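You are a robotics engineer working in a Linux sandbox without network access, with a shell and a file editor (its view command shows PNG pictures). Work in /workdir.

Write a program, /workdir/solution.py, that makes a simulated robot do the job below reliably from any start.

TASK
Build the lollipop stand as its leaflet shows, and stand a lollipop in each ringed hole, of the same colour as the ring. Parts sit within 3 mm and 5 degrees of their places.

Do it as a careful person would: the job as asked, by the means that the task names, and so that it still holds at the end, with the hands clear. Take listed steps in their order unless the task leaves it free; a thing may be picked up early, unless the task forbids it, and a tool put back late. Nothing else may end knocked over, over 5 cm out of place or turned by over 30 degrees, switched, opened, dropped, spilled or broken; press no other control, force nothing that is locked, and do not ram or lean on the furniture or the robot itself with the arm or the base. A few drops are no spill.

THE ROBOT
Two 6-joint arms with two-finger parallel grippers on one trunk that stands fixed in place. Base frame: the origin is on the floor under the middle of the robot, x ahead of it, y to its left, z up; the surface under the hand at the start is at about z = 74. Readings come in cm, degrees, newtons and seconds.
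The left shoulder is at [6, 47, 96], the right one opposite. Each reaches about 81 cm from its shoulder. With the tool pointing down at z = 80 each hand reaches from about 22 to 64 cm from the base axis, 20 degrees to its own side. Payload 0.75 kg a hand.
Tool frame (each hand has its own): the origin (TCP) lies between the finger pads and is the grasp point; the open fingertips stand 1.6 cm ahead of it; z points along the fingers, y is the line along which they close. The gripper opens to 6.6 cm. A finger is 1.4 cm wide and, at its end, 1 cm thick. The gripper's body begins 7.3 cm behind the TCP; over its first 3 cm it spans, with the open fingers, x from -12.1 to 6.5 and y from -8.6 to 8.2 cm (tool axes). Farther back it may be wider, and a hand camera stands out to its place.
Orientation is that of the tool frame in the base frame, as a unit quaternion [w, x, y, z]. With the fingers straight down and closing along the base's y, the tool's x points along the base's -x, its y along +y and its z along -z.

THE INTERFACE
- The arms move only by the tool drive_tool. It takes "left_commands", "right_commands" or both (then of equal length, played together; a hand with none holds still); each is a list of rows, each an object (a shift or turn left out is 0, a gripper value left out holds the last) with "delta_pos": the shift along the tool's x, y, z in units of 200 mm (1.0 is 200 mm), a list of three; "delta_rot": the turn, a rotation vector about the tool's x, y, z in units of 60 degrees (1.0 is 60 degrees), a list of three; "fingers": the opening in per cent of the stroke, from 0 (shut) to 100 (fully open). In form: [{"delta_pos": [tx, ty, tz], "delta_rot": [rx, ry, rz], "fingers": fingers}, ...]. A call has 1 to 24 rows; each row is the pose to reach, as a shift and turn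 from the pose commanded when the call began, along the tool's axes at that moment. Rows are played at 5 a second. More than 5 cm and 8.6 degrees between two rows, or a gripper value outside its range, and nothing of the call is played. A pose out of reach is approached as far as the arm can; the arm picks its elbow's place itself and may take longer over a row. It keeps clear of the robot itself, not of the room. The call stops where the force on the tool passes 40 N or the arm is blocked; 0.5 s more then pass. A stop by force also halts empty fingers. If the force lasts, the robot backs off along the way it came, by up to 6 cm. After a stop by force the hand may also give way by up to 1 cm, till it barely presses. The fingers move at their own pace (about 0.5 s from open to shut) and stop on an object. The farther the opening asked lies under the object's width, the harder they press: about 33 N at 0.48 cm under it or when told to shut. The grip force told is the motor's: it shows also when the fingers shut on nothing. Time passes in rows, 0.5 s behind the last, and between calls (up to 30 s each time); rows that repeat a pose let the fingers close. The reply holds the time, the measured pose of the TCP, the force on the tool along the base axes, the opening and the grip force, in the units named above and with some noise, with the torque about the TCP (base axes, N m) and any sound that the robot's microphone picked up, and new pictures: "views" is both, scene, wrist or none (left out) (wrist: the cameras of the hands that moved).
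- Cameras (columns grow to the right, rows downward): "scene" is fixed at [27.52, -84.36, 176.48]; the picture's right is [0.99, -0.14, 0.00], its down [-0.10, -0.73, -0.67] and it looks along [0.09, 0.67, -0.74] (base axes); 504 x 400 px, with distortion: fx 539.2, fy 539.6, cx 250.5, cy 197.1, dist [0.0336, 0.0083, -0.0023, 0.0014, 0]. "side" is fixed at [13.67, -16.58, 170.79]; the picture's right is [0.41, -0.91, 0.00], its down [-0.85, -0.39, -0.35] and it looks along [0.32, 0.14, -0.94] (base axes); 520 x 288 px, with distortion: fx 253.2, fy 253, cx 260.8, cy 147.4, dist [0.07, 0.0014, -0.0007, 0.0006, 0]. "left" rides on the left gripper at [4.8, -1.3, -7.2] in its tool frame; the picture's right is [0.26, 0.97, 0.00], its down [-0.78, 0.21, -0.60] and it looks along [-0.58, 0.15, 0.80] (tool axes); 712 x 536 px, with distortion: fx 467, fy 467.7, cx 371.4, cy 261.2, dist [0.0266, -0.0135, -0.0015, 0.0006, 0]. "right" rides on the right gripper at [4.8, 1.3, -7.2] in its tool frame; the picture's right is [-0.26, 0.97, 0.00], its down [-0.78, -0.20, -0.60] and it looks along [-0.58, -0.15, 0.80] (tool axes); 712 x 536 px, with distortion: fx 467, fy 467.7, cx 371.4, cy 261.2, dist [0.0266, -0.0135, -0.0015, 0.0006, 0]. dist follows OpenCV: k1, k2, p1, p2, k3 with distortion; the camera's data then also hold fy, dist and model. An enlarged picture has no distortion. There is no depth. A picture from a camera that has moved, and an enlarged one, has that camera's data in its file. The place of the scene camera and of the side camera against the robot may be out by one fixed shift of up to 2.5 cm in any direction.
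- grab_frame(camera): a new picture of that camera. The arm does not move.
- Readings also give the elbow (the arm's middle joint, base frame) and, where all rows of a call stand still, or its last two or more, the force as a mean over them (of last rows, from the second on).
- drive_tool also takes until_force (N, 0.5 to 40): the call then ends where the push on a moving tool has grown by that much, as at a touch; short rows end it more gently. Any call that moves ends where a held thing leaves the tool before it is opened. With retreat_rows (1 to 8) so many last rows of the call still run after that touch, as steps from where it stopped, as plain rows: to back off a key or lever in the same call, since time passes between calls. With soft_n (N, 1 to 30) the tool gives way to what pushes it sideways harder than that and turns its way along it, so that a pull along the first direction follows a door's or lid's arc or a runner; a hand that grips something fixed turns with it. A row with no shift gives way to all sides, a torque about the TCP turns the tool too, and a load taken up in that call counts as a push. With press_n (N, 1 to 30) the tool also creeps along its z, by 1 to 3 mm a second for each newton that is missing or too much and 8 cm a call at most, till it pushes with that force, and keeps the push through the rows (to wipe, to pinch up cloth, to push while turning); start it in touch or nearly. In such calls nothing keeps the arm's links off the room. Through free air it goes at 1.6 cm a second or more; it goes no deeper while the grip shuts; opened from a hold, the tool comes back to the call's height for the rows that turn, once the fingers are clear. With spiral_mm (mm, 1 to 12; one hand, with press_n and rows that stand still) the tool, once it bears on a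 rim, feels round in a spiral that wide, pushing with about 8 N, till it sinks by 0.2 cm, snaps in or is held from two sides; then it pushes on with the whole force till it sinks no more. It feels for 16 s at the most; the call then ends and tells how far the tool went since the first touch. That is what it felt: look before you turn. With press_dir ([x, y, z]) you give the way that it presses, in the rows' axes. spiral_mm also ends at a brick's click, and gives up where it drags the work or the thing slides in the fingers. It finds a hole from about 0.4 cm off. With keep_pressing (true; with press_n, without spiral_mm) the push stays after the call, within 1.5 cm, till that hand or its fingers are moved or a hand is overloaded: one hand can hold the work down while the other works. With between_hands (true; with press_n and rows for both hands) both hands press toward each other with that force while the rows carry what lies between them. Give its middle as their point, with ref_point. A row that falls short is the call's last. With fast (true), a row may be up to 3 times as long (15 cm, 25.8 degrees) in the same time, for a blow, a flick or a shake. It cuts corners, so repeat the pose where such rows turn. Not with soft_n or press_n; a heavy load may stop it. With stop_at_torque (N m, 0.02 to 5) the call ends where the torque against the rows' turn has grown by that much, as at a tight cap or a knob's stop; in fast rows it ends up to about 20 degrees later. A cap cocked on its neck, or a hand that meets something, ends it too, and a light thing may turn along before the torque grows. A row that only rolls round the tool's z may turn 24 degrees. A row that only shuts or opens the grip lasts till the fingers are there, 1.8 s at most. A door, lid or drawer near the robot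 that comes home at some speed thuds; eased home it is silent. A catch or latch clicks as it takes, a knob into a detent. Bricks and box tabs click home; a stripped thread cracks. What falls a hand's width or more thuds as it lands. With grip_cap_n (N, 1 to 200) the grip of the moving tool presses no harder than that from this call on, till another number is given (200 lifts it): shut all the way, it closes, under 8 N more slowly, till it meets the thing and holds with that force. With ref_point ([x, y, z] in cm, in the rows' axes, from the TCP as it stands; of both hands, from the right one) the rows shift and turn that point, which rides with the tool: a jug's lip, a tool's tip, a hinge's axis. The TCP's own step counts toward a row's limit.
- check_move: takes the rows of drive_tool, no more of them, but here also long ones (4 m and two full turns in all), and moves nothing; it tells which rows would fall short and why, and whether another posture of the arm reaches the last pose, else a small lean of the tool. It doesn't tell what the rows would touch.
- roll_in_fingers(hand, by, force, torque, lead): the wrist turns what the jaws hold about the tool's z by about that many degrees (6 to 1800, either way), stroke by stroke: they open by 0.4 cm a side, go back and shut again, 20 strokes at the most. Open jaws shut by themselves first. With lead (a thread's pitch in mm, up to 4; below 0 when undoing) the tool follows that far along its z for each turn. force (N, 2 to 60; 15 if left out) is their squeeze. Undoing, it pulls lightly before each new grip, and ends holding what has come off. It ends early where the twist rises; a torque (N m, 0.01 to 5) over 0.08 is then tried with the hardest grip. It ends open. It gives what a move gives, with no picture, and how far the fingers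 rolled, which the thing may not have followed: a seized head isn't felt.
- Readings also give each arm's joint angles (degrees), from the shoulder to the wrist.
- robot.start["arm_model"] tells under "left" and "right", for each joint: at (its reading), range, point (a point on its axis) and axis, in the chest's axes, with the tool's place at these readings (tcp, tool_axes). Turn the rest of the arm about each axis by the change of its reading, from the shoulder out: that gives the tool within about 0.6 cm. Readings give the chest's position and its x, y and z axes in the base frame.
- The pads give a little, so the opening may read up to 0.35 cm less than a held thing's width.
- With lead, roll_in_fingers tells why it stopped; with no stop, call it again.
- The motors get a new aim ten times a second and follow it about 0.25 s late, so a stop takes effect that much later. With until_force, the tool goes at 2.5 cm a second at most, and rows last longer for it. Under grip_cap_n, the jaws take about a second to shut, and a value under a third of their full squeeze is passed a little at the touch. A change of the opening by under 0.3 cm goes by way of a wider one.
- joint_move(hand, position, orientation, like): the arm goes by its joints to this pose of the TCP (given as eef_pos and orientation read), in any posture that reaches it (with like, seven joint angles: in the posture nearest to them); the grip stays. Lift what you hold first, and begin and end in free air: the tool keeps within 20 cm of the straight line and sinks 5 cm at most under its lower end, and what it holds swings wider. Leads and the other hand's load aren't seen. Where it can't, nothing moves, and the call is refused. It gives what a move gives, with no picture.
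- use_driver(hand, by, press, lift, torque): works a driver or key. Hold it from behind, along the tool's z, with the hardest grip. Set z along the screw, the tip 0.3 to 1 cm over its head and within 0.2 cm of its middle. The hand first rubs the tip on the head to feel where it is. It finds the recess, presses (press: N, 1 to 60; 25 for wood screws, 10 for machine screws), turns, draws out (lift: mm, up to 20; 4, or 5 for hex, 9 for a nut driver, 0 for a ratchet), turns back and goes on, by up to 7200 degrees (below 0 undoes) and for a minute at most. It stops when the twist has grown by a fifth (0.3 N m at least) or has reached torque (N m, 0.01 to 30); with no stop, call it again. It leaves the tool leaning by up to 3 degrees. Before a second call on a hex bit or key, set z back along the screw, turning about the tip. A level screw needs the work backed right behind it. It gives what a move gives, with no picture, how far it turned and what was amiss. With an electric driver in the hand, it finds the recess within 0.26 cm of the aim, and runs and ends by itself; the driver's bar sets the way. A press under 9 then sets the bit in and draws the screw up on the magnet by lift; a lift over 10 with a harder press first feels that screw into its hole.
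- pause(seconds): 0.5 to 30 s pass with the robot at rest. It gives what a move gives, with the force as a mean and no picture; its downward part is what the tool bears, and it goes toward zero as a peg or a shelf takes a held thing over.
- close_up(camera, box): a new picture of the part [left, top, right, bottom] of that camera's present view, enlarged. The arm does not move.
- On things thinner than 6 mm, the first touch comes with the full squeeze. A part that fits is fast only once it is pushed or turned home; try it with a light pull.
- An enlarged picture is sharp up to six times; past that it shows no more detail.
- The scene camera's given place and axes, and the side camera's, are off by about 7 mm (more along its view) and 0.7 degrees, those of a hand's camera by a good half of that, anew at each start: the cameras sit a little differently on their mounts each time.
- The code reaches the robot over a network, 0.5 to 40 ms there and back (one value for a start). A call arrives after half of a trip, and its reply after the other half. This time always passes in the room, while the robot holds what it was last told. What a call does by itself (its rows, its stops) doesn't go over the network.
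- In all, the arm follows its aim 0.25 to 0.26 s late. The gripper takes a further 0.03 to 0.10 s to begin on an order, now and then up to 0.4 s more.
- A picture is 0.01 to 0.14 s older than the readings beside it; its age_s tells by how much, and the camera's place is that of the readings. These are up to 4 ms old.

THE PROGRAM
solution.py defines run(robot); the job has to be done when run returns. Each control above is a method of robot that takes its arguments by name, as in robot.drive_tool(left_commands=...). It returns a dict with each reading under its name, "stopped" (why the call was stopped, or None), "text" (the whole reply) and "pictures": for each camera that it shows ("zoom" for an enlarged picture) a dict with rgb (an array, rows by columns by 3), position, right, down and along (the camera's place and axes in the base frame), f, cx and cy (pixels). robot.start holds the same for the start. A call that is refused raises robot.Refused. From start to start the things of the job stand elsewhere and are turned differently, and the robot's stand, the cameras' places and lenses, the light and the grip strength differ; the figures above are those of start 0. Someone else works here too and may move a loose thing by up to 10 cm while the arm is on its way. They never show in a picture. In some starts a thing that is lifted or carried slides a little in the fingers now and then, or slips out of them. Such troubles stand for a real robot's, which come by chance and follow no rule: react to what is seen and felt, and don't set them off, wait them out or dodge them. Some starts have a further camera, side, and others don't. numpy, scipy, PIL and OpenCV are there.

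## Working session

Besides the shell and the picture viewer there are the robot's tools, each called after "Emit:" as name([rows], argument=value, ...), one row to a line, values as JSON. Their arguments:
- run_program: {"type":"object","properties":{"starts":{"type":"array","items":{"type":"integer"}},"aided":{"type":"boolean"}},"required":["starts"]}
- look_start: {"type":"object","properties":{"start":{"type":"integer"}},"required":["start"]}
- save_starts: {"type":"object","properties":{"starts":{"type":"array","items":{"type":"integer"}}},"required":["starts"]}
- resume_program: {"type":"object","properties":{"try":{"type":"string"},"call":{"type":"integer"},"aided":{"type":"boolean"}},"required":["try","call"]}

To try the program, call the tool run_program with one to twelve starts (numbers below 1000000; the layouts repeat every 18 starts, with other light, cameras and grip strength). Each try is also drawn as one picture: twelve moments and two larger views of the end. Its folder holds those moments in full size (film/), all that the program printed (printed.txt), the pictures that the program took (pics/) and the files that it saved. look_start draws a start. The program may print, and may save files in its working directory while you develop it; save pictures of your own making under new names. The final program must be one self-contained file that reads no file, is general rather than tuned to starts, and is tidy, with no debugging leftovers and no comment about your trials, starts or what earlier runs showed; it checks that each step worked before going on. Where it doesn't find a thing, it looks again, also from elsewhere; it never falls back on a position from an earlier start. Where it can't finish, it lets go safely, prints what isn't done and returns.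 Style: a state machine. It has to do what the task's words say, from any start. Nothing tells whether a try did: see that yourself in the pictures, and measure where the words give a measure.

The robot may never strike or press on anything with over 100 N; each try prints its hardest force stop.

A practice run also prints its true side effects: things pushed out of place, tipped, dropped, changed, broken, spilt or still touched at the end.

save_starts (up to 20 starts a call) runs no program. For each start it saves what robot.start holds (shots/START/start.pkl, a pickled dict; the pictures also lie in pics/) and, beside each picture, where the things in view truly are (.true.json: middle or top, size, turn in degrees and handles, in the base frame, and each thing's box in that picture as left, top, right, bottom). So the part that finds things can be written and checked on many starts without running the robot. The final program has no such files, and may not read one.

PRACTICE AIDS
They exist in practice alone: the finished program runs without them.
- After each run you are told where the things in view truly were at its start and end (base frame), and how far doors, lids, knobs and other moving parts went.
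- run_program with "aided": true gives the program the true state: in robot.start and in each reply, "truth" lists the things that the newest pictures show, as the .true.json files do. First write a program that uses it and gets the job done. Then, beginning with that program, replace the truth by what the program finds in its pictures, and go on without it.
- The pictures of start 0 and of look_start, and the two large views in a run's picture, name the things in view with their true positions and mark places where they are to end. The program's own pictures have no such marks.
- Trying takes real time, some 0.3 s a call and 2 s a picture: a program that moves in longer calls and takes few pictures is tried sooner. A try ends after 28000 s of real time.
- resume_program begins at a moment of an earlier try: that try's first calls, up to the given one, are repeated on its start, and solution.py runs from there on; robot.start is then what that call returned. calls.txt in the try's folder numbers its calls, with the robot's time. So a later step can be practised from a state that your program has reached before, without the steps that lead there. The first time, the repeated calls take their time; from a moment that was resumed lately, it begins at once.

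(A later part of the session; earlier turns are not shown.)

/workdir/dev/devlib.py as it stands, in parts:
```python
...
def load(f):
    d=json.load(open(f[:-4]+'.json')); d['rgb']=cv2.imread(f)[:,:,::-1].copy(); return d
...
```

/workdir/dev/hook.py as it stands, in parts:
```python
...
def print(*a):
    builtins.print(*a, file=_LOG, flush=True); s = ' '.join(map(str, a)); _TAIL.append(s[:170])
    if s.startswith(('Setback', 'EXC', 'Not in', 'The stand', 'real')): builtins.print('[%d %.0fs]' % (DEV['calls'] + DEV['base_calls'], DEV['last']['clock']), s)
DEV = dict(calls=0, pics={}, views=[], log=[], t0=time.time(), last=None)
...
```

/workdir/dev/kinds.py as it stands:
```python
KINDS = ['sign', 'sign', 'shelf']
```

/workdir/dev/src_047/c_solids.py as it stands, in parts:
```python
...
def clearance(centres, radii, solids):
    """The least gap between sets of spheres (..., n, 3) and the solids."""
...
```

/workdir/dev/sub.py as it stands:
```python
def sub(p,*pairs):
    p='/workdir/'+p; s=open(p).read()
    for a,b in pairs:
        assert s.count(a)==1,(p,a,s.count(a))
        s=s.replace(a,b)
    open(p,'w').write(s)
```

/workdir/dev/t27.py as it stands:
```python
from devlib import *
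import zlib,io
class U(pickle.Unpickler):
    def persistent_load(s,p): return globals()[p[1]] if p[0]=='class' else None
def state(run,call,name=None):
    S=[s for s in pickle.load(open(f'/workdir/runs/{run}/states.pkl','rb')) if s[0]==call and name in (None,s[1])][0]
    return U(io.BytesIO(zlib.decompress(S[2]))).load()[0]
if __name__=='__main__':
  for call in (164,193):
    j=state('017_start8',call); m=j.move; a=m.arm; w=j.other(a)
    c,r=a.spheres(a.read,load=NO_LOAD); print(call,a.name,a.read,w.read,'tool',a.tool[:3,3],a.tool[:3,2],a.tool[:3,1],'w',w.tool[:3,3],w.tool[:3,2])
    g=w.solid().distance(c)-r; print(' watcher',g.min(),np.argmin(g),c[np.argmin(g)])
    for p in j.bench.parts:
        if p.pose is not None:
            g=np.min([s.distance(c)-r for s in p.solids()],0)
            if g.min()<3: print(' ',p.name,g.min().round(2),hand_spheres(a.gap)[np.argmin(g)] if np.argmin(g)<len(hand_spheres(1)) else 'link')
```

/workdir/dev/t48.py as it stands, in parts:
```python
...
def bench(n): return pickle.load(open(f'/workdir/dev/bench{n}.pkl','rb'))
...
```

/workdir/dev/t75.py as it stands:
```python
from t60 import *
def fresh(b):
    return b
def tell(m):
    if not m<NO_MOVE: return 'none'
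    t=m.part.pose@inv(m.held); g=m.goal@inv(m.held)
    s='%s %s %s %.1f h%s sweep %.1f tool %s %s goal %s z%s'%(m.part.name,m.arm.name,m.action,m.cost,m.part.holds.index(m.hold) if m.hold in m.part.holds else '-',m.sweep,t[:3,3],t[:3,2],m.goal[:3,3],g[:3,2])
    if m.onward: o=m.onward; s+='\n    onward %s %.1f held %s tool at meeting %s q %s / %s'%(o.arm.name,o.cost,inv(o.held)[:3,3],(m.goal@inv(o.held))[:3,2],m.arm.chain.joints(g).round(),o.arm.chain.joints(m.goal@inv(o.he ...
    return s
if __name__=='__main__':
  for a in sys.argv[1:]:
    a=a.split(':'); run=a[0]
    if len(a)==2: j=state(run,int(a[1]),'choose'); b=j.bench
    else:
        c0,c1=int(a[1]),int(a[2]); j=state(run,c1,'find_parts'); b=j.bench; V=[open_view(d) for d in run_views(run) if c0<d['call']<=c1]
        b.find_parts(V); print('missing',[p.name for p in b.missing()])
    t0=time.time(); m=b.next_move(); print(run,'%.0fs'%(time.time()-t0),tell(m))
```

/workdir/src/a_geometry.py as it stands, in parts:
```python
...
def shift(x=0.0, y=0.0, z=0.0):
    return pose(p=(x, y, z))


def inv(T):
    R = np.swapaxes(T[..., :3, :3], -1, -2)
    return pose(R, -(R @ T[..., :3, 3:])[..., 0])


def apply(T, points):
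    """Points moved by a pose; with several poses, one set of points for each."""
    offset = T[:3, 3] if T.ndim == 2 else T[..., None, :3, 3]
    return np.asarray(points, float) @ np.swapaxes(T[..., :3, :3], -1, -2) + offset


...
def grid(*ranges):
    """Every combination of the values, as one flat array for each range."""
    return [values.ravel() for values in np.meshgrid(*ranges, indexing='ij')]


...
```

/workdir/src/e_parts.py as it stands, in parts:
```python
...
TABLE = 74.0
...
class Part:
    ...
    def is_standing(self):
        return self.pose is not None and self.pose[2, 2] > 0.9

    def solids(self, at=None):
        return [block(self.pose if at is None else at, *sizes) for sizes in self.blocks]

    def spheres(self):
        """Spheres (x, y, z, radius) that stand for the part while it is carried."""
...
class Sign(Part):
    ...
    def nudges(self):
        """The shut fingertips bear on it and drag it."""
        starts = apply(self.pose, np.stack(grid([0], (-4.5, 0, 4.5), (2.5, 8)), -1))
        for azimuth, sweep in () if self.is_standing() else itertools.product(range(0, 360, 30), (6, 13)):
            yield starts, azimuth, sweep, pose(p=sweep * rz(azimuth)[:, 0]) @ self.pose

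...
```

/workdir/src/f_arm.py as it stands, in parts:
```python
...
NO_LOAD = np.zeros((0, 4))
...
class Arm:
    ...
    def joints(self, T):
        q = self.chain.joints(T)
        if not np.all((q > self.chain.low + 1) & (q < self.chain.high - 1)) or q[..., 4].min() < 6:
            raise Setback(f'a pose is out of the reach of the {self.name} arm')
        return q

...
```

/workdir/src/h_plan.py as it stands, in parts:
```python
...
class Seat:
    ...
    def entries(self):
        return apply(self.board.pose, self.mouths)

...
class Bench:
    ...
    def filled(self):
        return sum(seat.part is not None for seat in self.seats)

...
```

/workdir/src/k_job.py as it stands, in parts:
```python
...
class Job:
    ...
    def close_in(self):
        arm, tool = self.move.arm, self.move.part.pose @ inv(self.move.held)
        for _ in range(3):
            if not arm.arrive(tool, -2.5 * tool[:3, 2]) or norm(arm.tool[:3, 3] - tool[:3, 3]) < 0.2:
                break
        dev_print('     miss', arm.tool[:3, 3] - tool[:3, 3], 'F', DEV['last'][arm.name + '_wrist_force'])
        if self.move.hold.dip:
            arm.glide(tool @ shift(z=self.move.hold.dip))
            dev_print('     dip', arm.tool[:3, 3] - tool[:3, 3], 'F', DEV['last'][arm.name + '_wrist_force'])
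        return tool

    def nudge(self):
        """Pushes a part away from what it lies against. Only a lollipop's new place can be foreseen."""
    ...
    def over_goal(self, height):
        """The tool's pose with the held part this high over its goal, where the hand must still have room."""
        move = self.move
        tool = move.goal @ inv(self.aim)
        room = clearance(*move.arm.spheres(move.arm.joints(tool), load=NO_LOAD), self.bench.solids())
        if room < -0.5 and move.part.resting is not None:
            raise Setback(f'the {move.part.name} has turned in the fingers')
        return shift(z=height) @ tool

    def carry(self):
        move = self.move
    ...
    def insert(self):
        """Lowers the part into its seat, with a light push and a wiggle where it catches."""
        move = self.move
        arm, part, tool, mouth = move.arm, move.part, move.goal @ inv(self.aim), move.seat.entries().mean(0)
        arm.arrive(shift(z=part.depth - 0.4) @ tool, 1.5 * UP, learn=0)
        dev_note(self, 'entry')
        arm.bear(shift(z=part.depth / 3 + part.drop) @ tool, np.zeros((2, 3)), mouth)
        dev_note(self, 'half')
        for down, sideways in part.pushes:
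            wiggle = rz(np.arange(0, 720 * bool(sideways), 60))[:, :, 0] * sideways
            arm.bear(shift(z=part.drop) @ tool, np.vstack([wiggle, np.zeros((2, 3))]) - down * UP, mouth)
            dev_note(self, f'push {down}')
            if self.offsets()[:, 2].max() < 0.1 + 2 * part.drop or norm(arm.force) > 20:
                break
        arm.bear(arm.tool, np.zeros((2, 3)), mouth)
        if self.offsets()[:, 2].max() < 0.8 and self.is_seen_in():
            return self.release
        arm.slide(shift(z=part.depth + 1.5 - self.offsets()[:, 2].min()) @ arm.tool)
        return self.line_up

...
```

```bash
cd /workdir; cat > dev/after.sh <<'EOF'
#!/bin/sh
for r in "$@"; do echo "== $r"; awk '/let the/ {on=1} on' $r/log.txt | grep -v "^     fit\|hover\|entry\|half\|push\|home?\|recover\|choose\|survey\|find_parts" | sed 's/; pink.*//; s/shelf \[[^]]*\]; sign/sign/; s/; post.*//' | tr -s ' ' | tr '\n' '|' | cut -c1-1000; echo; done
EOF
chmod +x dev/after.sh; dev/after.sh runs/051_*
```

```text
== runs/051_start0
Setback: let the sign fall in row 1 at [ 55. -10. 85.].| sign [ 57.4 -23.5 77.2]| sign [ 57.4 -23.5 77.3]| sign [ 57.4 -23.5 77.2]|[86 274s] approach ('sign', 'right', 5.7, array([42., 0.]), 'h1')|[90 315s] grasp | miss [ 0.09 -0.09 0.07] F [-1.6, -0.4, 1.1]| dip [ 0.02 -0.11 -0.72] F [-4.5, -3.2, 7.0]| gap 5.86|[94 322s] carry |[95 327s] hand_over |[105 352s] carry |[107 363s] line_up |[107 363s] finish |real 404 s, cpu 97 s|

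== runs/051_start13
Setback: let the sign fall in row 5 at [52. -9. 90.].| sign [ 52. -24. 74.2]|[63 156s] approach ('sign', 'right', 2.3, array([42., 0.]), 'h1')|[67 192s] grasp | miss [-0.06 -0.01 0.1 ] F [1.0, -0.3, 0.0]| dip [-0.18 0.07 -0.45] F [-7.5, -5.8, 12.5]| gap 5.87|[71 200s] carry |[72 205s] hand_over |[82 228s] carry |[83 231s] line_up |[83 231s] finish |real 222 s, cpu 41 s|

== runs/051_start15
Setback: let the sign fall in row 2 at [ 53. -15. 87.].| sign [ 52.2 -26.5 76.9]|[63 163s] approach ('sign', 'right', 1.9, array([42., 0.]), 'h1')|[66 194s] grasp | miss [0.01 0.06 0.02] F [0.1, 0.6, 0.5]| dip [-0.26 -0.07 -1.32] F [-1.7, -0.6, 0.6]| gap 5.89|[70 201s] carry |[71 205s] hand_over |[80 222s] carry |[82 231s] line_up |[82 231s] finish |real 228 s, cpu 38 s|

== runs/051_start3
Setback: let the sign fall in row 1 at [ 51. -12. 86.].| sign [ 54.7 -27.9 76.6]|[62 160s] approach ('sign', 'right', 0.8, array([42., 0.]), 'h1')|[65 195s] grasp | miss [ 0.09 -0.05 0.05] F [1.3, -0.1, 1.2]| dip [-0.15 0. -1.26] F [-1.6, -1.2, 0.7]| gap 5.9|[70 205s] carry |[72 214s] hand_over |[82 238s] carry |[83 242s] line_up |[83 242s] finish |real 243 s, cpu 42 s|

== runs/051_start6
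Setback: let the sign fall in row 4 at [53. 1. 90.].| sign [ 53.5 -15. 74.5]|[63 160s] approach ('sign', 'right', 1.5, array([42., 0.]), 'h1')|[67 199s] grasp | miss [0.03 0. 0.08] F [-4.1, -2.7, 1.9]| dip [ 0.21 0.12 -0.74] F [-4.6, -3.2, 4.8]| gap 5.87|[71 207s] carry |[73 216s] hand_over |[81 231s] carry |[83 240s] line_up |[83 240s] finish |real 244 s, cpu 41 s|

== runs/051_start7
Setback: let the sign fall in row 4 at [53. -1. 89.].| sign [ 53.2 -12.6 75.8]|Setback: no part that is next in turn can be reached.| sign [ 53.2 -12.6 75.7]|Setback: no part that is next in turn can be reached.| sign [ 53.3 -12.5 75.7]|[103 295s] approach ('sign', 'right', 7.2, array([ 40.27, -12.53]), 'nudge-13.0')|[106 327s] nudge | miss [ 0.02 0. -0.06] F [-4.6, -2.7, 0.9]| dip [ 0.2 0.72 -1.05] F [-3.5, -2.7, 3.3]| swept [ -0.19 -12.53 0.71] F [4.8, 1.0, 6.6]| sign [ 52.6 -12.1 74.4]|[128 377s] approach ('sign', 'right', 12.6, array([ 52.62, -25.11]), 'nudge-13.0')|[131 405s] nudge | miss [0.03 0.08 0.16] F [-4.3, -2.1, 0.6]| dip [ 0.51 0.43 -0.72] F [-4.2, -3.4, 8.0]| swept [ -0.43 -12.21 0.55] F [4.2, 3.0, 6.4]| sign [ 52.6 -24.8 74.2]|[150 447s] approach ('sign', 'right', 1.7, array([42., 0.]), 'h1')|[153 472s] grasp | miss [-0.01 0.09 0.04] F [0.4, 0.9, 1.4]| dip [-0.09 0.05 -0.47] F [0.7, -1.2, 14.1]| gap 5.91|[159 485s] carry |[160 490s] hand_over |[169 507s] carry |[170 510
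```

```bash
cd /workdir; grep -A1 "find_parts" runs/051_start7/log.txt | grep -o "post \[[^]]*\]" | tr '\n' ' '; echo; cd dev; cat > t83.py <<'EOF'
from t27 import *
R=[]
for f in sorted(glob.glob('/workdir/runs/04[345]_*/states.pkl')):
    run=f.split('/')[-2]
    for c,n,d in pickle.load(open(f,'rb')):
        if n in ('carry','insert','lay_down'):
            j=U(io.BytesIO(zlib.decompress(d))).load()[0]; m=j.move
            try: q=m.arm.joints(m.goal@inv(j.aim))
            except Setback: R.append((-9,run,c,n,m.part.name)); continue
            R.append((round(float(clearance(*m.arm.spheres(q,load=NO_LOAD),j.bench.solids())),2),run,c,n,m.part.name))
R.sort(); print(len(R)); [print(r) for r in R[:14]]
EOF
python3 t83.py
```

```text
post [ 48.1 -19.5  79.6] post [ 47.5 -26.5  79.6] post [ 48.2 -19.4  79.7] post [ 47.6 -26.4  79.7] post [ 48.3 -19.4  79.7] post [ 47.6 -26.4  79.7] post [ 48.3 -19.4  79.7] post [ 47.6 -26.4  79.7] post [ 38.8 -26.3  79.6] post [ 38.2 -19.3  79.5] post [ 38.2 -19.3  79.5] post [ 38.7 -26.3  79.6] 
507
(-1.36, '045_start171', 327, 'carry', 'red lollipop')
(-0.87, '045_start178', 231, 'carry', 'green lollipop')
(-0.52, '044_start168', 403, 'carry', 'red lollipop')
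(-0.14, '044_start162', 268, 'carry', 'green lollipop')
(0.25, '044_start165', 295, 'carry', 'red lollipop')
(0.31, '044_start164', 200, 'carry', 'blue lollipop')
(0.31, '045_start178', 159, 'insert', 'pink lollipop')
(0.37, '045_start175', 221, 'carry', 'orange lollipop')
(0.37, '045_start175', 292, 'carry', 'red lollipop')
(0.38, '045_start170', 268, 'insert', 'red lollipop')
(0.39, '044_start166', 227, 'carry', 'orange lollipop')
(0.39, '044_start166', 231, 'insert', 'orange lollipop')
(0.39, '045_start178', 154, 'carry', 'pink lollipop')
(0.39, '045_start179', 292, 'insert', 'yellow lollipop')
```

```bash
cd /workdir/dev; cat > /tmp/e7.py <<'EOF'
from sub import sub
sub('src/e_parts.py',
("""        \"\"\"The shut fingertips bear on it and drag it.\"\"\"
        starts = apply(self.pose, np.stack(grid([0], (-4.5, 0, 4.5), (2.5, 8)), -1))
        for azimuth, sweep in () if self.is_standing() else itertools.product(range(0, 360, 30), (6, 13)):
""","""        \"\"\"The shut fingertips bear on it where it lies on the table, and drag it.\"\"\"
        starts = apply(self.pose, np.stack(grid([0], (-4.5, 0, 4.5), (2, 8.5)), -1))
        starts = starts[starts[:, 2] < TABLE + 1.3]
        for azimuth, sweep in itertools.product(range(0, 360, 30), (6, 13)) if len(starts) else ():
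"""))
sub('src/k_job.py',
("""        \"\"\"The tool's pose with the held part this high over its goal, where the hand must still have room.\"\"\"
        move = self.move
        tool = move.goal @ inv(self.aim)
""","""        \"\"\"The tool's pose with the held part this high over its goal; the hand must have room there.\"\"\"
        move = self.move
        tool = shift(z=height) @ move.goal @ inv(self.aim)
"""),
("""        return shift(z=height) @ tool

""","""        return tool

"""),
("arm, part, tool, mouth = move.arm, move.part, move.goal @ inv(self.aim), move.seat.entries().mean(0)",
 "arm, part, tool, mouth = move.arm, move.part, self.over_goal(0), move.seat.entries().mean(0)"))
EOF
PYTHONPATH=. python3 /tmp/e7.py; python3 t75.py 051_start7:103 050_start13:192 050_start1:137 2>&1 | tail -3; cat > drop2.py <<'EOF'

DROPS = list(KINDS)
def _stop(job, name):
    DEV['rec'] = DEV.get('rec', 0) + (name == 'recover')
    if DROPS: DEV['f0'] = job.bench.filled()
    return DEV['rec'] >= 7 or name == 'choose' and job.bench.filled() > DEV['f0'] and not DROPS
DEV['stop'] = _stop
EOF
echo "KINDS = ['post', 'shelf']" > kinds.py; cd ..; dev/build.sh dev/kinds.py dev/drop.py dev/drop2.py; rm -rf dev/src_051; cp -r src dev/src_051
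```

```text
    S=[s for s in pickle.load(open(f'/workdir/runs/{run}/states.pkl','rb')) if s[0]==call and name in (None,s[1])][0]
      ~~~~~~~~~~~~~~~~~~~~~~~~~~~~~~~~~~~~~~~~~~~~~~~~~~~~~~~~~~~~~~~~~~~~~~~~~~~~~~~~~~~~~~~~~~~~~~~~~~~~~~~~~~~~^^^
IndexError: list index out of range
```

Emit:
run_program(starts=[5,9,11,12,14,16,2,7], aided=true)

```text
start 5: the program ran to its end; ended at 703 s after 277 calls; force stops 0; side effects: none; picture: runs/052_start5/film.png
truly, at the start (base frame, cm): stand post middle [38.3, -19.1, 79.5], turned -95.0 degrees; stand post middle [37.6, -26.1, 79.5], turned -95.0 degrees; stand shelf middle [35.0, 1.1, 74.9], turned -99.0 degrees; lollipop sign middle [47.1, -23.5, 80.7], turned -95.0 degrees; purple lollipop middle [50.8, 16.2, 74.9], turned 81.0 degrees; blue lollipop middle [30.7, 31.0, 74.9], turned -133.0 degrees; pink lollipop middle [53.9, 31.0, 74.9], turned -106.0 degrees; red lollipop middle [63.8, 30.7, 74.9], turned 79.0 degrees; yellow lollipop middle [59.6, 8.3, 74.9], turned -172.0 degrees; green lollipop middle [57.4, -0.8, 74.9], turned -146.0 degrees; orange lollipop middle [42.8, 32.1, 74.9], turned -126.0 degrees; brown lollipop middle [43.4, 19.7, 78.8], turned -129.0 degrees; folded orange t-shirt middle [47.0, 49.5, 77.1], turned -89.0 degrees; lollipop holder middle [46.8, 23.0, 75.0], turned -90.0 degrees; folded orange t-shirt middle [47.3, 50.0, 75.0], turned -91.0 degrees; stand base middle [46.8, 1.5, 75.3], turned -90.0 degrees
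truly, at the end (base frame, cm): stand post middle [50.3, -7.2, 80.1], turned 106.0 degrees; stand post middle [50.5, 10.0, 80.1], turned 45.0 degrees; stand shelf middle [50.4, 1.4, 84.5], turned -91.0 degrees; lollipop sign middle [47.3, -23.6, 80.7], turned -94.0 degrees; purple lollipop middle [48.4, 36.0, 74.9], turned -70.0 degrees; blue lollipop middle [30.7, 31.0, 74.9], turned -133.0 degrees; pink lollipop middle [53.9, 31.0, 74.9], turned -106.0 degrees; red lollipop middle [63.8, 30.7, 74.9], turned 79.0 degrees; yellow lollipop middle [63.0, 37.8, 74.9], turned -89.0 degrees; green lollipop middle [30.2, 15.1, 74.9], turned -10.0 degrees; orange lollipop middle [42.8, 32.1, 74.9], turned -126.0 degrees; stand base middle [46.9, 1.5, 75.3], turned -91.0 degrees; brown lollipop middle [43.4, 19.7, 78.8], turned -129.0 degrees; lollipop leaflet middle [73.2, 1.5, 87.3], turned -90.0 degrees; lollipop holder middle [46.8, 23.0, 75.0], turned -90.0 degrees; parts holder middle [42.4, -23.2, 75.0], turned -94.0 degrees
[69 180s] Setback: something holds up the left hand.
[107 280s] Setback: let the post fall in row 17 at [42. -2. 82.].
[233 591s] Setback: let the shelf fall in row 4 at [51.  2. 94.].
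filled 3
[277 703s] real 775 s, cpu 93 s

start 9: the program ran to its end; ended at 613 s after 244 calls; force stops 0; side effects: none; picture: runs/052_start9/film.png
truly, at the start (base frame, cm): stand post middle [30.0, -20.0, 79.5], turned -99.0 degrees; stand post middle [28.9, -26.9, 79.5], turned -99.0 degrees; stand shelf middle [30.4, -3.3, 74.9], turned -93.0 degrees; lollipop sign middle [38.6, -24.9, 80.7], turned -99.0 degrees; purple lollipop middle [55.2, 16.6, 74.9], turned 169.0 degrees; blue lollipop middle [30.9, 15.8, 74.9], turned 88.0 degrees; pink lollipop middle [53.6, 6.5, 74.9], turned -20.0 degrees; red lollipop middle [53.2, -3.2, 74.9], turned -130.0 degrees; yellow lollipop middle [59.4, 33.1, 74.9], turned 67.0 degrees; green lollipop middle [51.2, 10.2, 74.9], turned 154.0 degrees; orange lollipop middle [39.5, 36.4, 74.9], turned -91.0 degrees; brown lollipop middle [38.4, 19.7, 78.8], turned -129.0 degrees; lollipop holder middle [41.8, 23.0, 75.0], turned -90.0 degrees; stand base middle [41.8, 1.5, 75.3], turned -90.0 degrees; parts holder middle [33.9, -24.1, 75.0], turned -99.0 degrees; folded orange t-shirt middle [42.0, 49.5, 77.1], turned -89.0 degrees
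truly, at the end (base frame, cm): stand post middle [45.3, -7.1, 80.1], turned -166.0 degrees; stand post middle [45.3, 10.1, 80.1], turned 53.0 degrees; stand shelf middle [45.3, 1.5, 84.5], turned -90.0 degrees; lollipop sign middle [38.6, -25.0, 80.7], turned -98.0 degrees; purple lollipop middle [29.7, 34.2, 74.9], turned 111.0 degrees; blue lollipop middle [27.7, 10.7, 74.9], turned 128.0 degrees; pink lollipop middle [52.3, 36.8, 74.9], turned -50.0 degrees; red lollipop middle [51.0, -14.9, 74.9], turned -27.0 degrees; yellow lollipop middle [59.4, 33.1, 74.9], turned 67.0 degrees; green lollipop middle [64.9, 38.0, 74.9], turned -128.0 degrees; orange lollipop middle [39.5, 36.4, 74.9], turned -91.0 degrees; stand base middle [41.8, 1.5, 75.3], turned -90.0 degrees; brown lollipop middle [38.4, 19.9, 78.8], turned -130.0 degrees; lollipop leaflet middle [68.2, 1.5, 87.3], turned -90.0 degrees; lollipop holder middle [41.8, 23.2, 75.0], turned -91.0 degrees; parts holder middle [33.8, -24.3, 75.0], turned -98.0 degrees
[99 249s] Setback: let the post fall in row 35 at [46. 11. 85.].
[144 366s] Setback: no part that is next in turn can be reached.
[204 509s] Setback: let the shelf fall in row 4 at [46.  2. 91.].
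filled 3
[244 613s] real 666 s, cpu 77 s

start 11: the program ran to its end; ended at 807 s after 304 calls; force stops 0; side effects: none; picture: runs/052_start11/film.png
truly, at the start (base frame, cm): stand post middle [47.8, -25.3, 79.5], turned -92.0 degrees; stand post middle [47.6, -32.3, 79.5], turned -92.0 degrees; stand shelf middle [35.4, -14.2, 74.9], turned -92.0 degrees; lollipop sign middle [57.0, -29.0, 80.7], turned -92.0 degrees; purple lollipop middle [45.2, 28.1, 74.9], turned -78.0 degrees; blue lollipop middle [68.9, 21.0, 74.9], turned 73.0 degrees; pink lollipop middle [33.2, 9.0, 74.9], turned -178.0 degrees; red lollipop middle [58.2, -12.2, 74.9], turned -47.0 degrees; yellow lollipop middle [36.5, 21.3, 74.9], turned 72.0 degrees; green lollipop middle [31.7, 23.5, 74.9], turned -110.0 degrees; orange lollipop middle [58.0, -5.2, 74.9], turned 103.0 degrees; brown lollipop middle [43.4, 9.7, 78.8], turned -129.0 degrees; stand base middle [46.8, -8.5, 75.3], turned -90.0 degrees; lollipop holder middle [46.8, 13.0, 75.0], turned -90.0 degrees; folded orange t-shirt middle [47.0, 39.5, 77.1], turned -89.0 degrees; folded orange t-shirt middle [47.3, 40.0, 75.0], turned -91.0 degrees
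truly, at the end (base frame, cm): stand post middle [50.3, 0.1, 80.1], turned -29.0 degrees; stand post middle [50.3, -17.1, 80.1], turned 66.0 degrees; stand shelf middle [50.3, -8.5, 84.5], turned -90.0 degrees; lollipop sign middle [56.8, -29.2, 80.7], turned -91.0 degrees; purple lollipop middle [45.2, 28.1, 74.9], turned -78.0 degrees; blue lollipop middle [30.6, 0.3, 74.9], turned -7.0 degrees; pink lollipop middle [32.3, 8.9, 74.9], turned -176.0 degrees; red lollipop middle [29.9, -38.1, 74.9], turned -178.0 degrees; yellow lollipop middle [57.5, 25.8, 74.9], turned -66.0 degrees; green lollipop middle [30.5, 32.3, 74.8], turned 93.0 degrees; orange lollipop middle [34.5, -33.4, 74.9], turned 172.0 degrees; stand base middle [46.8, -8.5, 75.3], turned -90.0 degrees; brown lollipop middle [43.4, 9.7, 78.8], turned -129.0 degrees; lollipop holder middle [46.8, 13.0, 75.0], turned -90.0 degrees; parts holder middle [51.9, -29.1, 75.0], turned -91.0 degrees; lollipop leaflet middle [74.1, -9.4, 87.3], turned -91.0 degrees
[97 265s] Setback: let the post fall in row 12 at [51. -0. 85.].
[124 347s] Setback: something holds up the left hand.
[181 491s] Setback: no part that is next in turn can be reached.
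[231 617s] Setback: let the shelf fall in row 7 at [50. -8. 90.].
[251 660s] Setback: no part that is next in turn can be reached.
filled 3
[304 807s] real 953 s, cpu 128 s

start 12: the program ran to its end; ended at 563 s after 225 calls; force stops 0; side effects: none; picture: runs/052_start12/film.png
truly, at the start (base frame, cm): stand post middle [41.1, -16.9, 79.5], turned -123.0 degrees; stand post middle [37.3, -22.8, 79.5], turned -123.0 degrees; stand shelf middle [31.6, 0.0, 74.9], turned -94.0 degrees; lollipop sign middle [47.0, -24.8, 80.7], turned -123.0 degrees; purple lollipop middle [31.5, 21.5, 74.9], turned -142.0 degrees; blue lollipop middle [57.0, 33.0, 74.9], turned -50.0 degrees; pink lollipop middle [34.6, 31.4, 74.9], turned -77.0 degrees; red lollipop middle [42.4, 33.1, 74.9], turned 72.0 degrees; yellow lollipop middle [69.1, 29.3, 74.9], turned 118.0 degrees; green lollipop middle [57.7, -1.5, 74.9], turned -142.0 degrees; orange lollipop middle [31.0, 15.4, 74.9], turned -138.0 degrees; stand base middle [46.8, 1.5, 75.3], turned -90.0 degrees; brown lollipop middle [43.4, 19.7, 78.8], turned -129.0 degrees; parts holder middle [43.0, -22.3, 75.0], turned -123.0 degrees; lollipop holder middle [46.8, 23.0, 75.0], turned -90.0 degrees; folded orange t-shirt middle [47.0, 49.5, 77.1], turned -89.0 degrees
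truly, at the end (base frame, cm): stand post middle [50.3, -7.1, 80.1], turned -45.0 degrees; stand post middle [50.3, 10.1, 80.1], turned -46.0 degrees; stand shelf middle [50.3, 1.6, 84.5], turned -90.0 degrees; lollipop sign middle [47.0, -24.9, 80.7], turned -122.0 degrees; purple lollipop middle [31.5, 21.5, 74.9], turned -142.0 degrees; blue lollipop middle [57.0, 33.0, 74.9], turned -50.0 degrees; pink lollipop middle [34.6, 31.4, 74.9], turned -77.0 degrees; red lollipop middle [42.4, 33.1, 74.9], turned 72.0 degrees; yellow lollipop middle [63.3, 39.3, 74.9], turned -154.0 degrees; green lollipop middle [52.7, 36.0, 74.9], turned -70.0 degrees; orange lollipop middle [31.0, 15.4, 74.9], turned -138.0 degrees; stand base middle [46.8, 1.5, 75.3], turned -90.0 degrees; brown lollipop middle [43.4, 19.7, 78.8], turned -129.0 degrees; lollipop leaflet middle [73.2, 1.5, 87.3], turned -90.0 degrees; parts holder middle [43.0, -22.3, 75.0], turned -122.0 degrees; lollipop holder middle [46.8, 23.0, 75.0], turned -90.0 degrees
[66 169s] Setback: let the post fall in row 2 at [46. -2. 87.].
[114 282s] Setback: the post has slipped out of the fingers.
[169 413s] Setback: let the shelf fall in row 5 at [51.  2. 91.].
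filled 3
[225 563s] real 609 s, cpu 71 s

start 14: the program ran to its end; ended at 640 s after 245 calls; force stops 0; side effects: lo blue on the floor; picture: runs/052_start14/film.png
truly, at the start (base frame, cm): stand post middle [40.3, -27.0, 79.5], turned -109.0 degrees; stand post middle [37.9, -33.6, 79.5], turned -109.0 degrees; stand shelf middle [30.3, -9.5, 74.9], turned -90.0 degrees; lollipop sign middle [47.8, -33.3, 80.7], turned -109.0 degrees; purple lollipop middle [46.8, 20.4, 74.9], turned 113.0 degrees; blue lollipop middle [37.1, -3.1, 74.9], turned -24.0 degrees; pink lollipop middle [58.6, 0.1, 74.9], turned -175.0 degrees; red lollipop middle [71.6, 18.6, 74.9], turned -158.0 degrees; yellow lollipop middle [42.9, 24.1, 74.9], turned -92.0 degrees; green lollipop middle [30.7, 9.8, 74.9], turned 178.0 degrees; orange lollipop middle [58.4, -4.6, 74.9], turned 71.0 degrees; brown lollipop middle [43.4, 9.7, 78.8], turned -129.0 degrees; parts holder middle [43.4, -31.7, 75.0], turned -109.0 degrees; stand base middle [46.8, -8.5, 75.3], turned -90.0 degrees; lollipop holder middle [46.8, 13.0, 75.0], turned -90.0 degrees; green toffee middle [38.5, -47.5, 75.2], turned -89.0 degrees
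truly, at the end (base frame, cm): stand post middle [50.3, 0.1, 80.1], turned -42.0 degrees; stand post middle [50.3, -17.1, 80.1], turned -150.0 degrees; stand shelf middle [50.3, -8.5, 84.5], turned -90.0 degrees; lollipop sign middle [47.9, -33.4, 80.7], turned -109.0 degrees; purple lollipop middle [31.5, 25.4, 74.9], turned 17.0 degrees; blue lollipop middle [27.7, -39.5, 0.9], turned -110.0 degrees; pink lollipop middle [57.7, 25.3, 74.9], turned -89.0 degrees; red lollipop middle [65.5, 30.3, 74.9], turned -81.0 degrees; yellow lollipop middle [42.9, 24.1, 74.9], turned -92.0 degrees; green lollipop middle [30.7, 9.8, 74.9], turned 178.0 degrees; orange lollipop middle [35.7, -23.6, 74.9], turned -35.0 degrees; stand base middle [46.8, -8.5, 75.3], turned -90.0 degrees; brown lollipop middle [43.4, 9.7, 78.8], turned -129.0 degrees; lollipop holder middle [46.8, 13.0, 75.0], turned -90.0 degrees; lollipop leaflet middle [73.2, -8.5, 87.3], turned -90.0 degrees; parts holder middle [43.3, -31.8, 75.0], turned -109.0 degrees
[88 236s] Setback: let the post fall in row 8 at [50. -7. 88.].
[171 434s] Setback: let the shelf fall in row 4 at [48. -8. 92.].
filled 3
[245 640s] real 689 s, cpu 94 s

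start 16: the program ran to its end; ended at 620 s after 239 calls; force stops 0; side effects: none; picture: runs/052_start16/film.png
truly, at the start (base frame, cm): stand post middle [42.8, -26.9, 79.5], turned -98.0 degrees; stand post middle [41.9, -33.9, 79.5], turned -98.0 degrees; stand shelf middle [32.8, -11.0, 74.9], turned -96.0 degrees; lollipop sign middle [51.5, -31.7, 80.7], turned -98.0 degrees; purple lollipop middle [59.2, -6.9, 75.0], turned -90.0 degrees; blue lollipop middle [31.3, 21.2, 74.9], turned -45.0 degrees; pink lollipop middle [45.3, 24.4, 74.9], turned -160.0 degrees; red lollipop middle [31.4, 7.2, 74.9], turned -33.0 degrees; yellow lollipop middle [52.6, 24.2, 74.9], turned -146.0 degrees; green lollipop middle [58.7, -16.2, 74.9], turned 162.0 degrees; orange lollipop middle [66.0, 22.7, 74.9], turned -142.0 degrees; brown lollipop middle [43.4, 9.7, 78.8], turned -129.0 degrees; folded orange t-shirt middle [47.0, 39.5, 77.1], turned -89.0 degrees; lollipop holder middle [46.8, 13.0, 75.0], turned -90.0 degrees; stand base middle [46.8, -8.5, 75.3], turned -90.0 degrees; folded orange t-shirt middle [47.3, 39.9, 75.0], turned -91.0 degrees
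truly, at the end (base frame, cm): stand post middle [50.3, -17.1, 80.1], turned 16.0 degrees; stand post middle [50.3, 0.1, 80.1], turned -17.0 degrees; stand shelf middle [50.3, -8.5, 84.5], turned -90.0 degrees; lollipop sign middle [51.5, -31.7, 80.7], turned -98.0 degrees; purple lollipop middle [32.8, -30.6, 74.9], turned -171.0 degrees; blue lollipop middle [31.3, 21.2, 74.9], turned -45.0 degrees; pink lollipop middle [45.3, 24.4, 74.9], turned -160.0 degrees; red lollipop middle [31.4, 7.2, 74.9], turned -33.0 degrees; yellow lollipop middle [52.6, 24.2, 74.9], turned -146.0 degrees; green lollipop middle [30.9, -37.7, 74.9], turned -154.0 degrees; orange lollipop middle [66.0, 22.7, 74.9], turned -142.0 degrees; stand base middle [46.8, -8.5, 75.3], turned -90.0 degrees; brown lollipop middle [43.4, 9.7, 78.8], turned -129.0 degrees; lollipop leaflet middle [73.2, -8.5, 87.3], turned -90.0 degrees; parts holder middle [46.8, -31.1, 75.0], turned -98.0 degrees; lollipop holder middle [46.8, 13.0, 75.0], turned -90.0 degrees
[65 182s] Setback: let the post fall in row 22 at [49. -9. 87.].
[167 450s] Setback: let the shelf fall in row 2 at [44. -7. 88.].
[194 518s] Setback: the shelf is not in the hand as it was.
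[195 519s] Setback: the right arm stopped (stopped in row 2 (right hand): the held thing left the tool; the commanded pose is now the measured one).
filled 3
[239 619s] real 682 s, cpu 87 s

start 2: the program ran to its end; ended at 623 s after 228 calls; force stops 0; side effects: none; picture: runs/052_start2/film.png
truly, at the start (base frame, cm): stand post middle [48.7, -29.6, 79.5], turned -94.0 degrees; stand post middle [48.1, -36.5, 79.5], turned -94.0 degrees; stand shelf middle [34.3, -15.3, 74.9], turned 89.0 degrees; lollipop sign middle [57.6, -33.8, 80.7], turned -94.0 degrees; purple lollipop middle [28.7, 18.9, 74.7], turned 70.0 degrees; blue lollipop middle [46.6, 23.1, 74.9], turned -115.0 degrees; pink lollipop middle [60.7, 13.5, 74.9], turned 175.0 degrees; red lollipop middle [65.6, 23.5, 74.9], turned 12.0 degrees; yellow lollipop middle [33.5, 24.5, 74.9], turned 87.0 degrees; green lollipop middle [59.5, -2.8, 74.9], turned -148.0 degrees; orange lollipop middle [30.8, 5.9, 74.9], turned 178.0 degrees; brown lollipop middle [43.4, 9.7, 78.8], turned -129.0 degrees; lollipop holder middle [46.8, 13.0, 75.0], turned -90.0 degrees; folded orange t-shirt middle [47.0, 39.5, 77.1], turned -89.0 degrees; folded orange t-shirt middle [47.3, 39.9, 75.0], turned -91.0 degrees; stand base middle [46.8, -8.5, 75.3], turned -90.0 degrees
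truly, at the end (base frame, cm): stand post middle [50.4, -16.9, 80.1], turned -84.0 degrees; stand post middle [50.3, 0.3, 80.1], turned -115.0 degrees; stand shelf middle [50.3, -8.4, 84.5], turned -90.0 degrees; lollipop sign middle [59.2, -16.6, 75.7], turned -85.0 degrees; purple lollipop middle [28.7, 18.9, 74.7], turned 70.0 degrees; blue lollipop middle [46.6, 23.1, 74.9], turned -115.0 degrees; pink lollipop middle [32.6, -2.0, 74.9], turned 129.0 degrees; red lollipop middle [65.6, 23.5, 74.9], turned 12.0 degrees; yellow lollipop middle [33.5, 24.5, 74.9], turned 87.0 degrees; green lollipop middle [57.7, 26.7, 74.9], turned -53.0 degrees; orange lollipop middle [30.8, 5.9, 74.9], turned 178.0 degrees; brown lollipop middle [43.4, 9.7, 78.8], turned -129.0 degrees; stand base middle [46.8, -8.4, 75.3], turned -90.0 degrees; lollipop holder middle [46.8, 13.0, 75.0], turned -90.0 degrees; parts holder middle [57.0, -26.4, 75.0], turned -84.0 degrees; lollipop leaflet middle [74.4, -8.0, 87.3], turned -87.0 degrees
[73 195s] Setback: let the post fall in row 8 at [ 54. -11.  88.].
[133 350s] Setback: the post is not where it was.
[184 497s] Setback: let the shelf fall in row 9 at [ 39. -12.  95.].
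filled 3
[228 623s] real 733 s, cpu 109 s

start 7: the program ran to its end; ended at 855 s after 301 calls; force stops 0; side effects: none; picture: runs/052_start7/film.png
truly, at the start (base frame, cm): stand post middle [48.4, -19.7, 79.5], turned -95.0 degrees; stand post middle [47.8, -26.7, 79.5], turned -95.0 degrees; stand shelf middle [33.9, -14.3, 74.9], turned 107.0 degrees; lollipop sign middle [57.3, -24.0, 80.7], turned -95.0 degrees; purple lollipop middle [67.4, 34.2, 74.9], turned 94.0 degrees; blue lollipop middle [32.8, 33.9, 74.9], turned -38.0 degrees; pink lollipop middle [33.8, 9.8, 74.9], turned -63.0 degrees; red lollipop middle [32.6, 22.4, 74.9], turned -152.0 degrees; yellow lollipop middle [43.3, 34.2, 74.9], turned 94.0 degrees; green lollipop middle [59.5, -8.5, 74.9], turned -142.0 degrees; orange lollipop middle [60.8, 32.5, 74.9], turned -70.0 degrees; brown lollipop middle [43.4, 19.7, 78.8], turned -129.0 degrees; stand base middle [46.8, 1.5, 75.3], turned -90.0 degrees; lollipop holder middle [46.8, 23.0, 75.0], turned -90.0 degrees; parts holder middle [52.6, -23.6, 75.0], turned -95.0 degrees; folded orange t-shirt middle [47.0, 49.5, 77.1], turned -89.0 degrees
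truly, at the end (base frame, cm): stand post middle [50.3, -7.1, 80.1], turned -34.0 degrees; stand post middle [50.3, 10.1, 80.1], turned -66.0 degrees; stand shelf middle [37.8, -0.8, 76.1], turned -94.0 degrees; lollipop sign middle [57.3, -23.8, 80.7], turned -94.0 degrees; purple lollipop middle [67.4, 34.2, 74.9], turned 94.0 degrees; blue lollipop middle [32.8, 33.9, 74.9], turned -38.0 degrees; pink lollipop middle [33.8, 9.8, 74.9], turned -63.0 degrees; red lollipop middle [32.6, 22.4, 74.9], turned -152.0 degrees; yellow lollipop middle [43.3, 34.2, 74.9], turned 94.0 degrees; green lollipop middle [32.5, 0.8, 74.9], turned -122.0 degrees; orange lollipop middle [60.8, 32.5, 74.9], turned -70.0 degrees; brown lollipop middle [43.4, 19.7, 78.8], turned -129.0 degrees; lollipop leaflet middle [73.2, 1.5, 87.3], turned -90.0 degrees; stand base middle [46.8, 1.5, 75.3], turned -90.0 degrees; lollipop holder middle [46.8, 23.0, 75.0], turned -90.0 degrees; green toffee middle [37.1, -48.1, 75.2], turned 77.0 degrees
[79 209s] Setback: let the post fall in row 29 at [50. -9. 85.].
[142 364s] Setback: let the shelf fall in row 24 at [ 45.  -0. 102.].
[165 430s] Setback: the shelf is not where it was.
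[200 540s] Setback: the shelf is not where it was.
[243 668s] Setback: no part that is next in turn can be reached.
[282 801s] Setback: no part that is next in turn can be reached.
[301 855s] Setback: no part that is next in turn can be reached.
filled 2
[301 855s] real 1037 s, cpu 195 s
```

```bash
cd /workdir; ls; wc -l src/*; ls runs | tail -12; cat dev/build.sh; cat dev/after.sh
```

```text
__pycache__
dev
pics
runs
shots
solution.py
src
start0
v
   133 src/a_geometry.py
    48 src/b_chain.py
    71 src/c_solids.py
   271 src/d_vision.py
   384 src/e_parts.py
   287 src/f_arm.py
   301 src/g_finding.py
   402 src/h_plan.py
   585 src/k_job.py
  2482 total
051_start15
051_start3
051_start6
051_start7
052_start11
052_start12
052_start14
052_start16
052_start2
052_start5
052_start7
052_start9
#!/bin/sh
# usage: build.sh [final | extra files]
cd /workdir
if [ "$1" = final ]; then cat src/*.py > solution.py; else cat src/*.py dev/hook.py "$@" > solution.py; fi
python3 -m py_compile solution.py
#!/bin/sh
for r in "$@"; do echo "== $r"; awk '/let the/ {on=1} on' $r/log.txt | grep -v "^     fit\|hover\|entry\|half\|push\|home?\|recover\|choose\|survey\|find_parts" | sed 's/; pink.*//; s/shelf \[[^]]*\]; sign/sign/; s/; post.*//' | tr -s ' ' | tr '\n' '|' | cut -c1-1000; echo; done
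```

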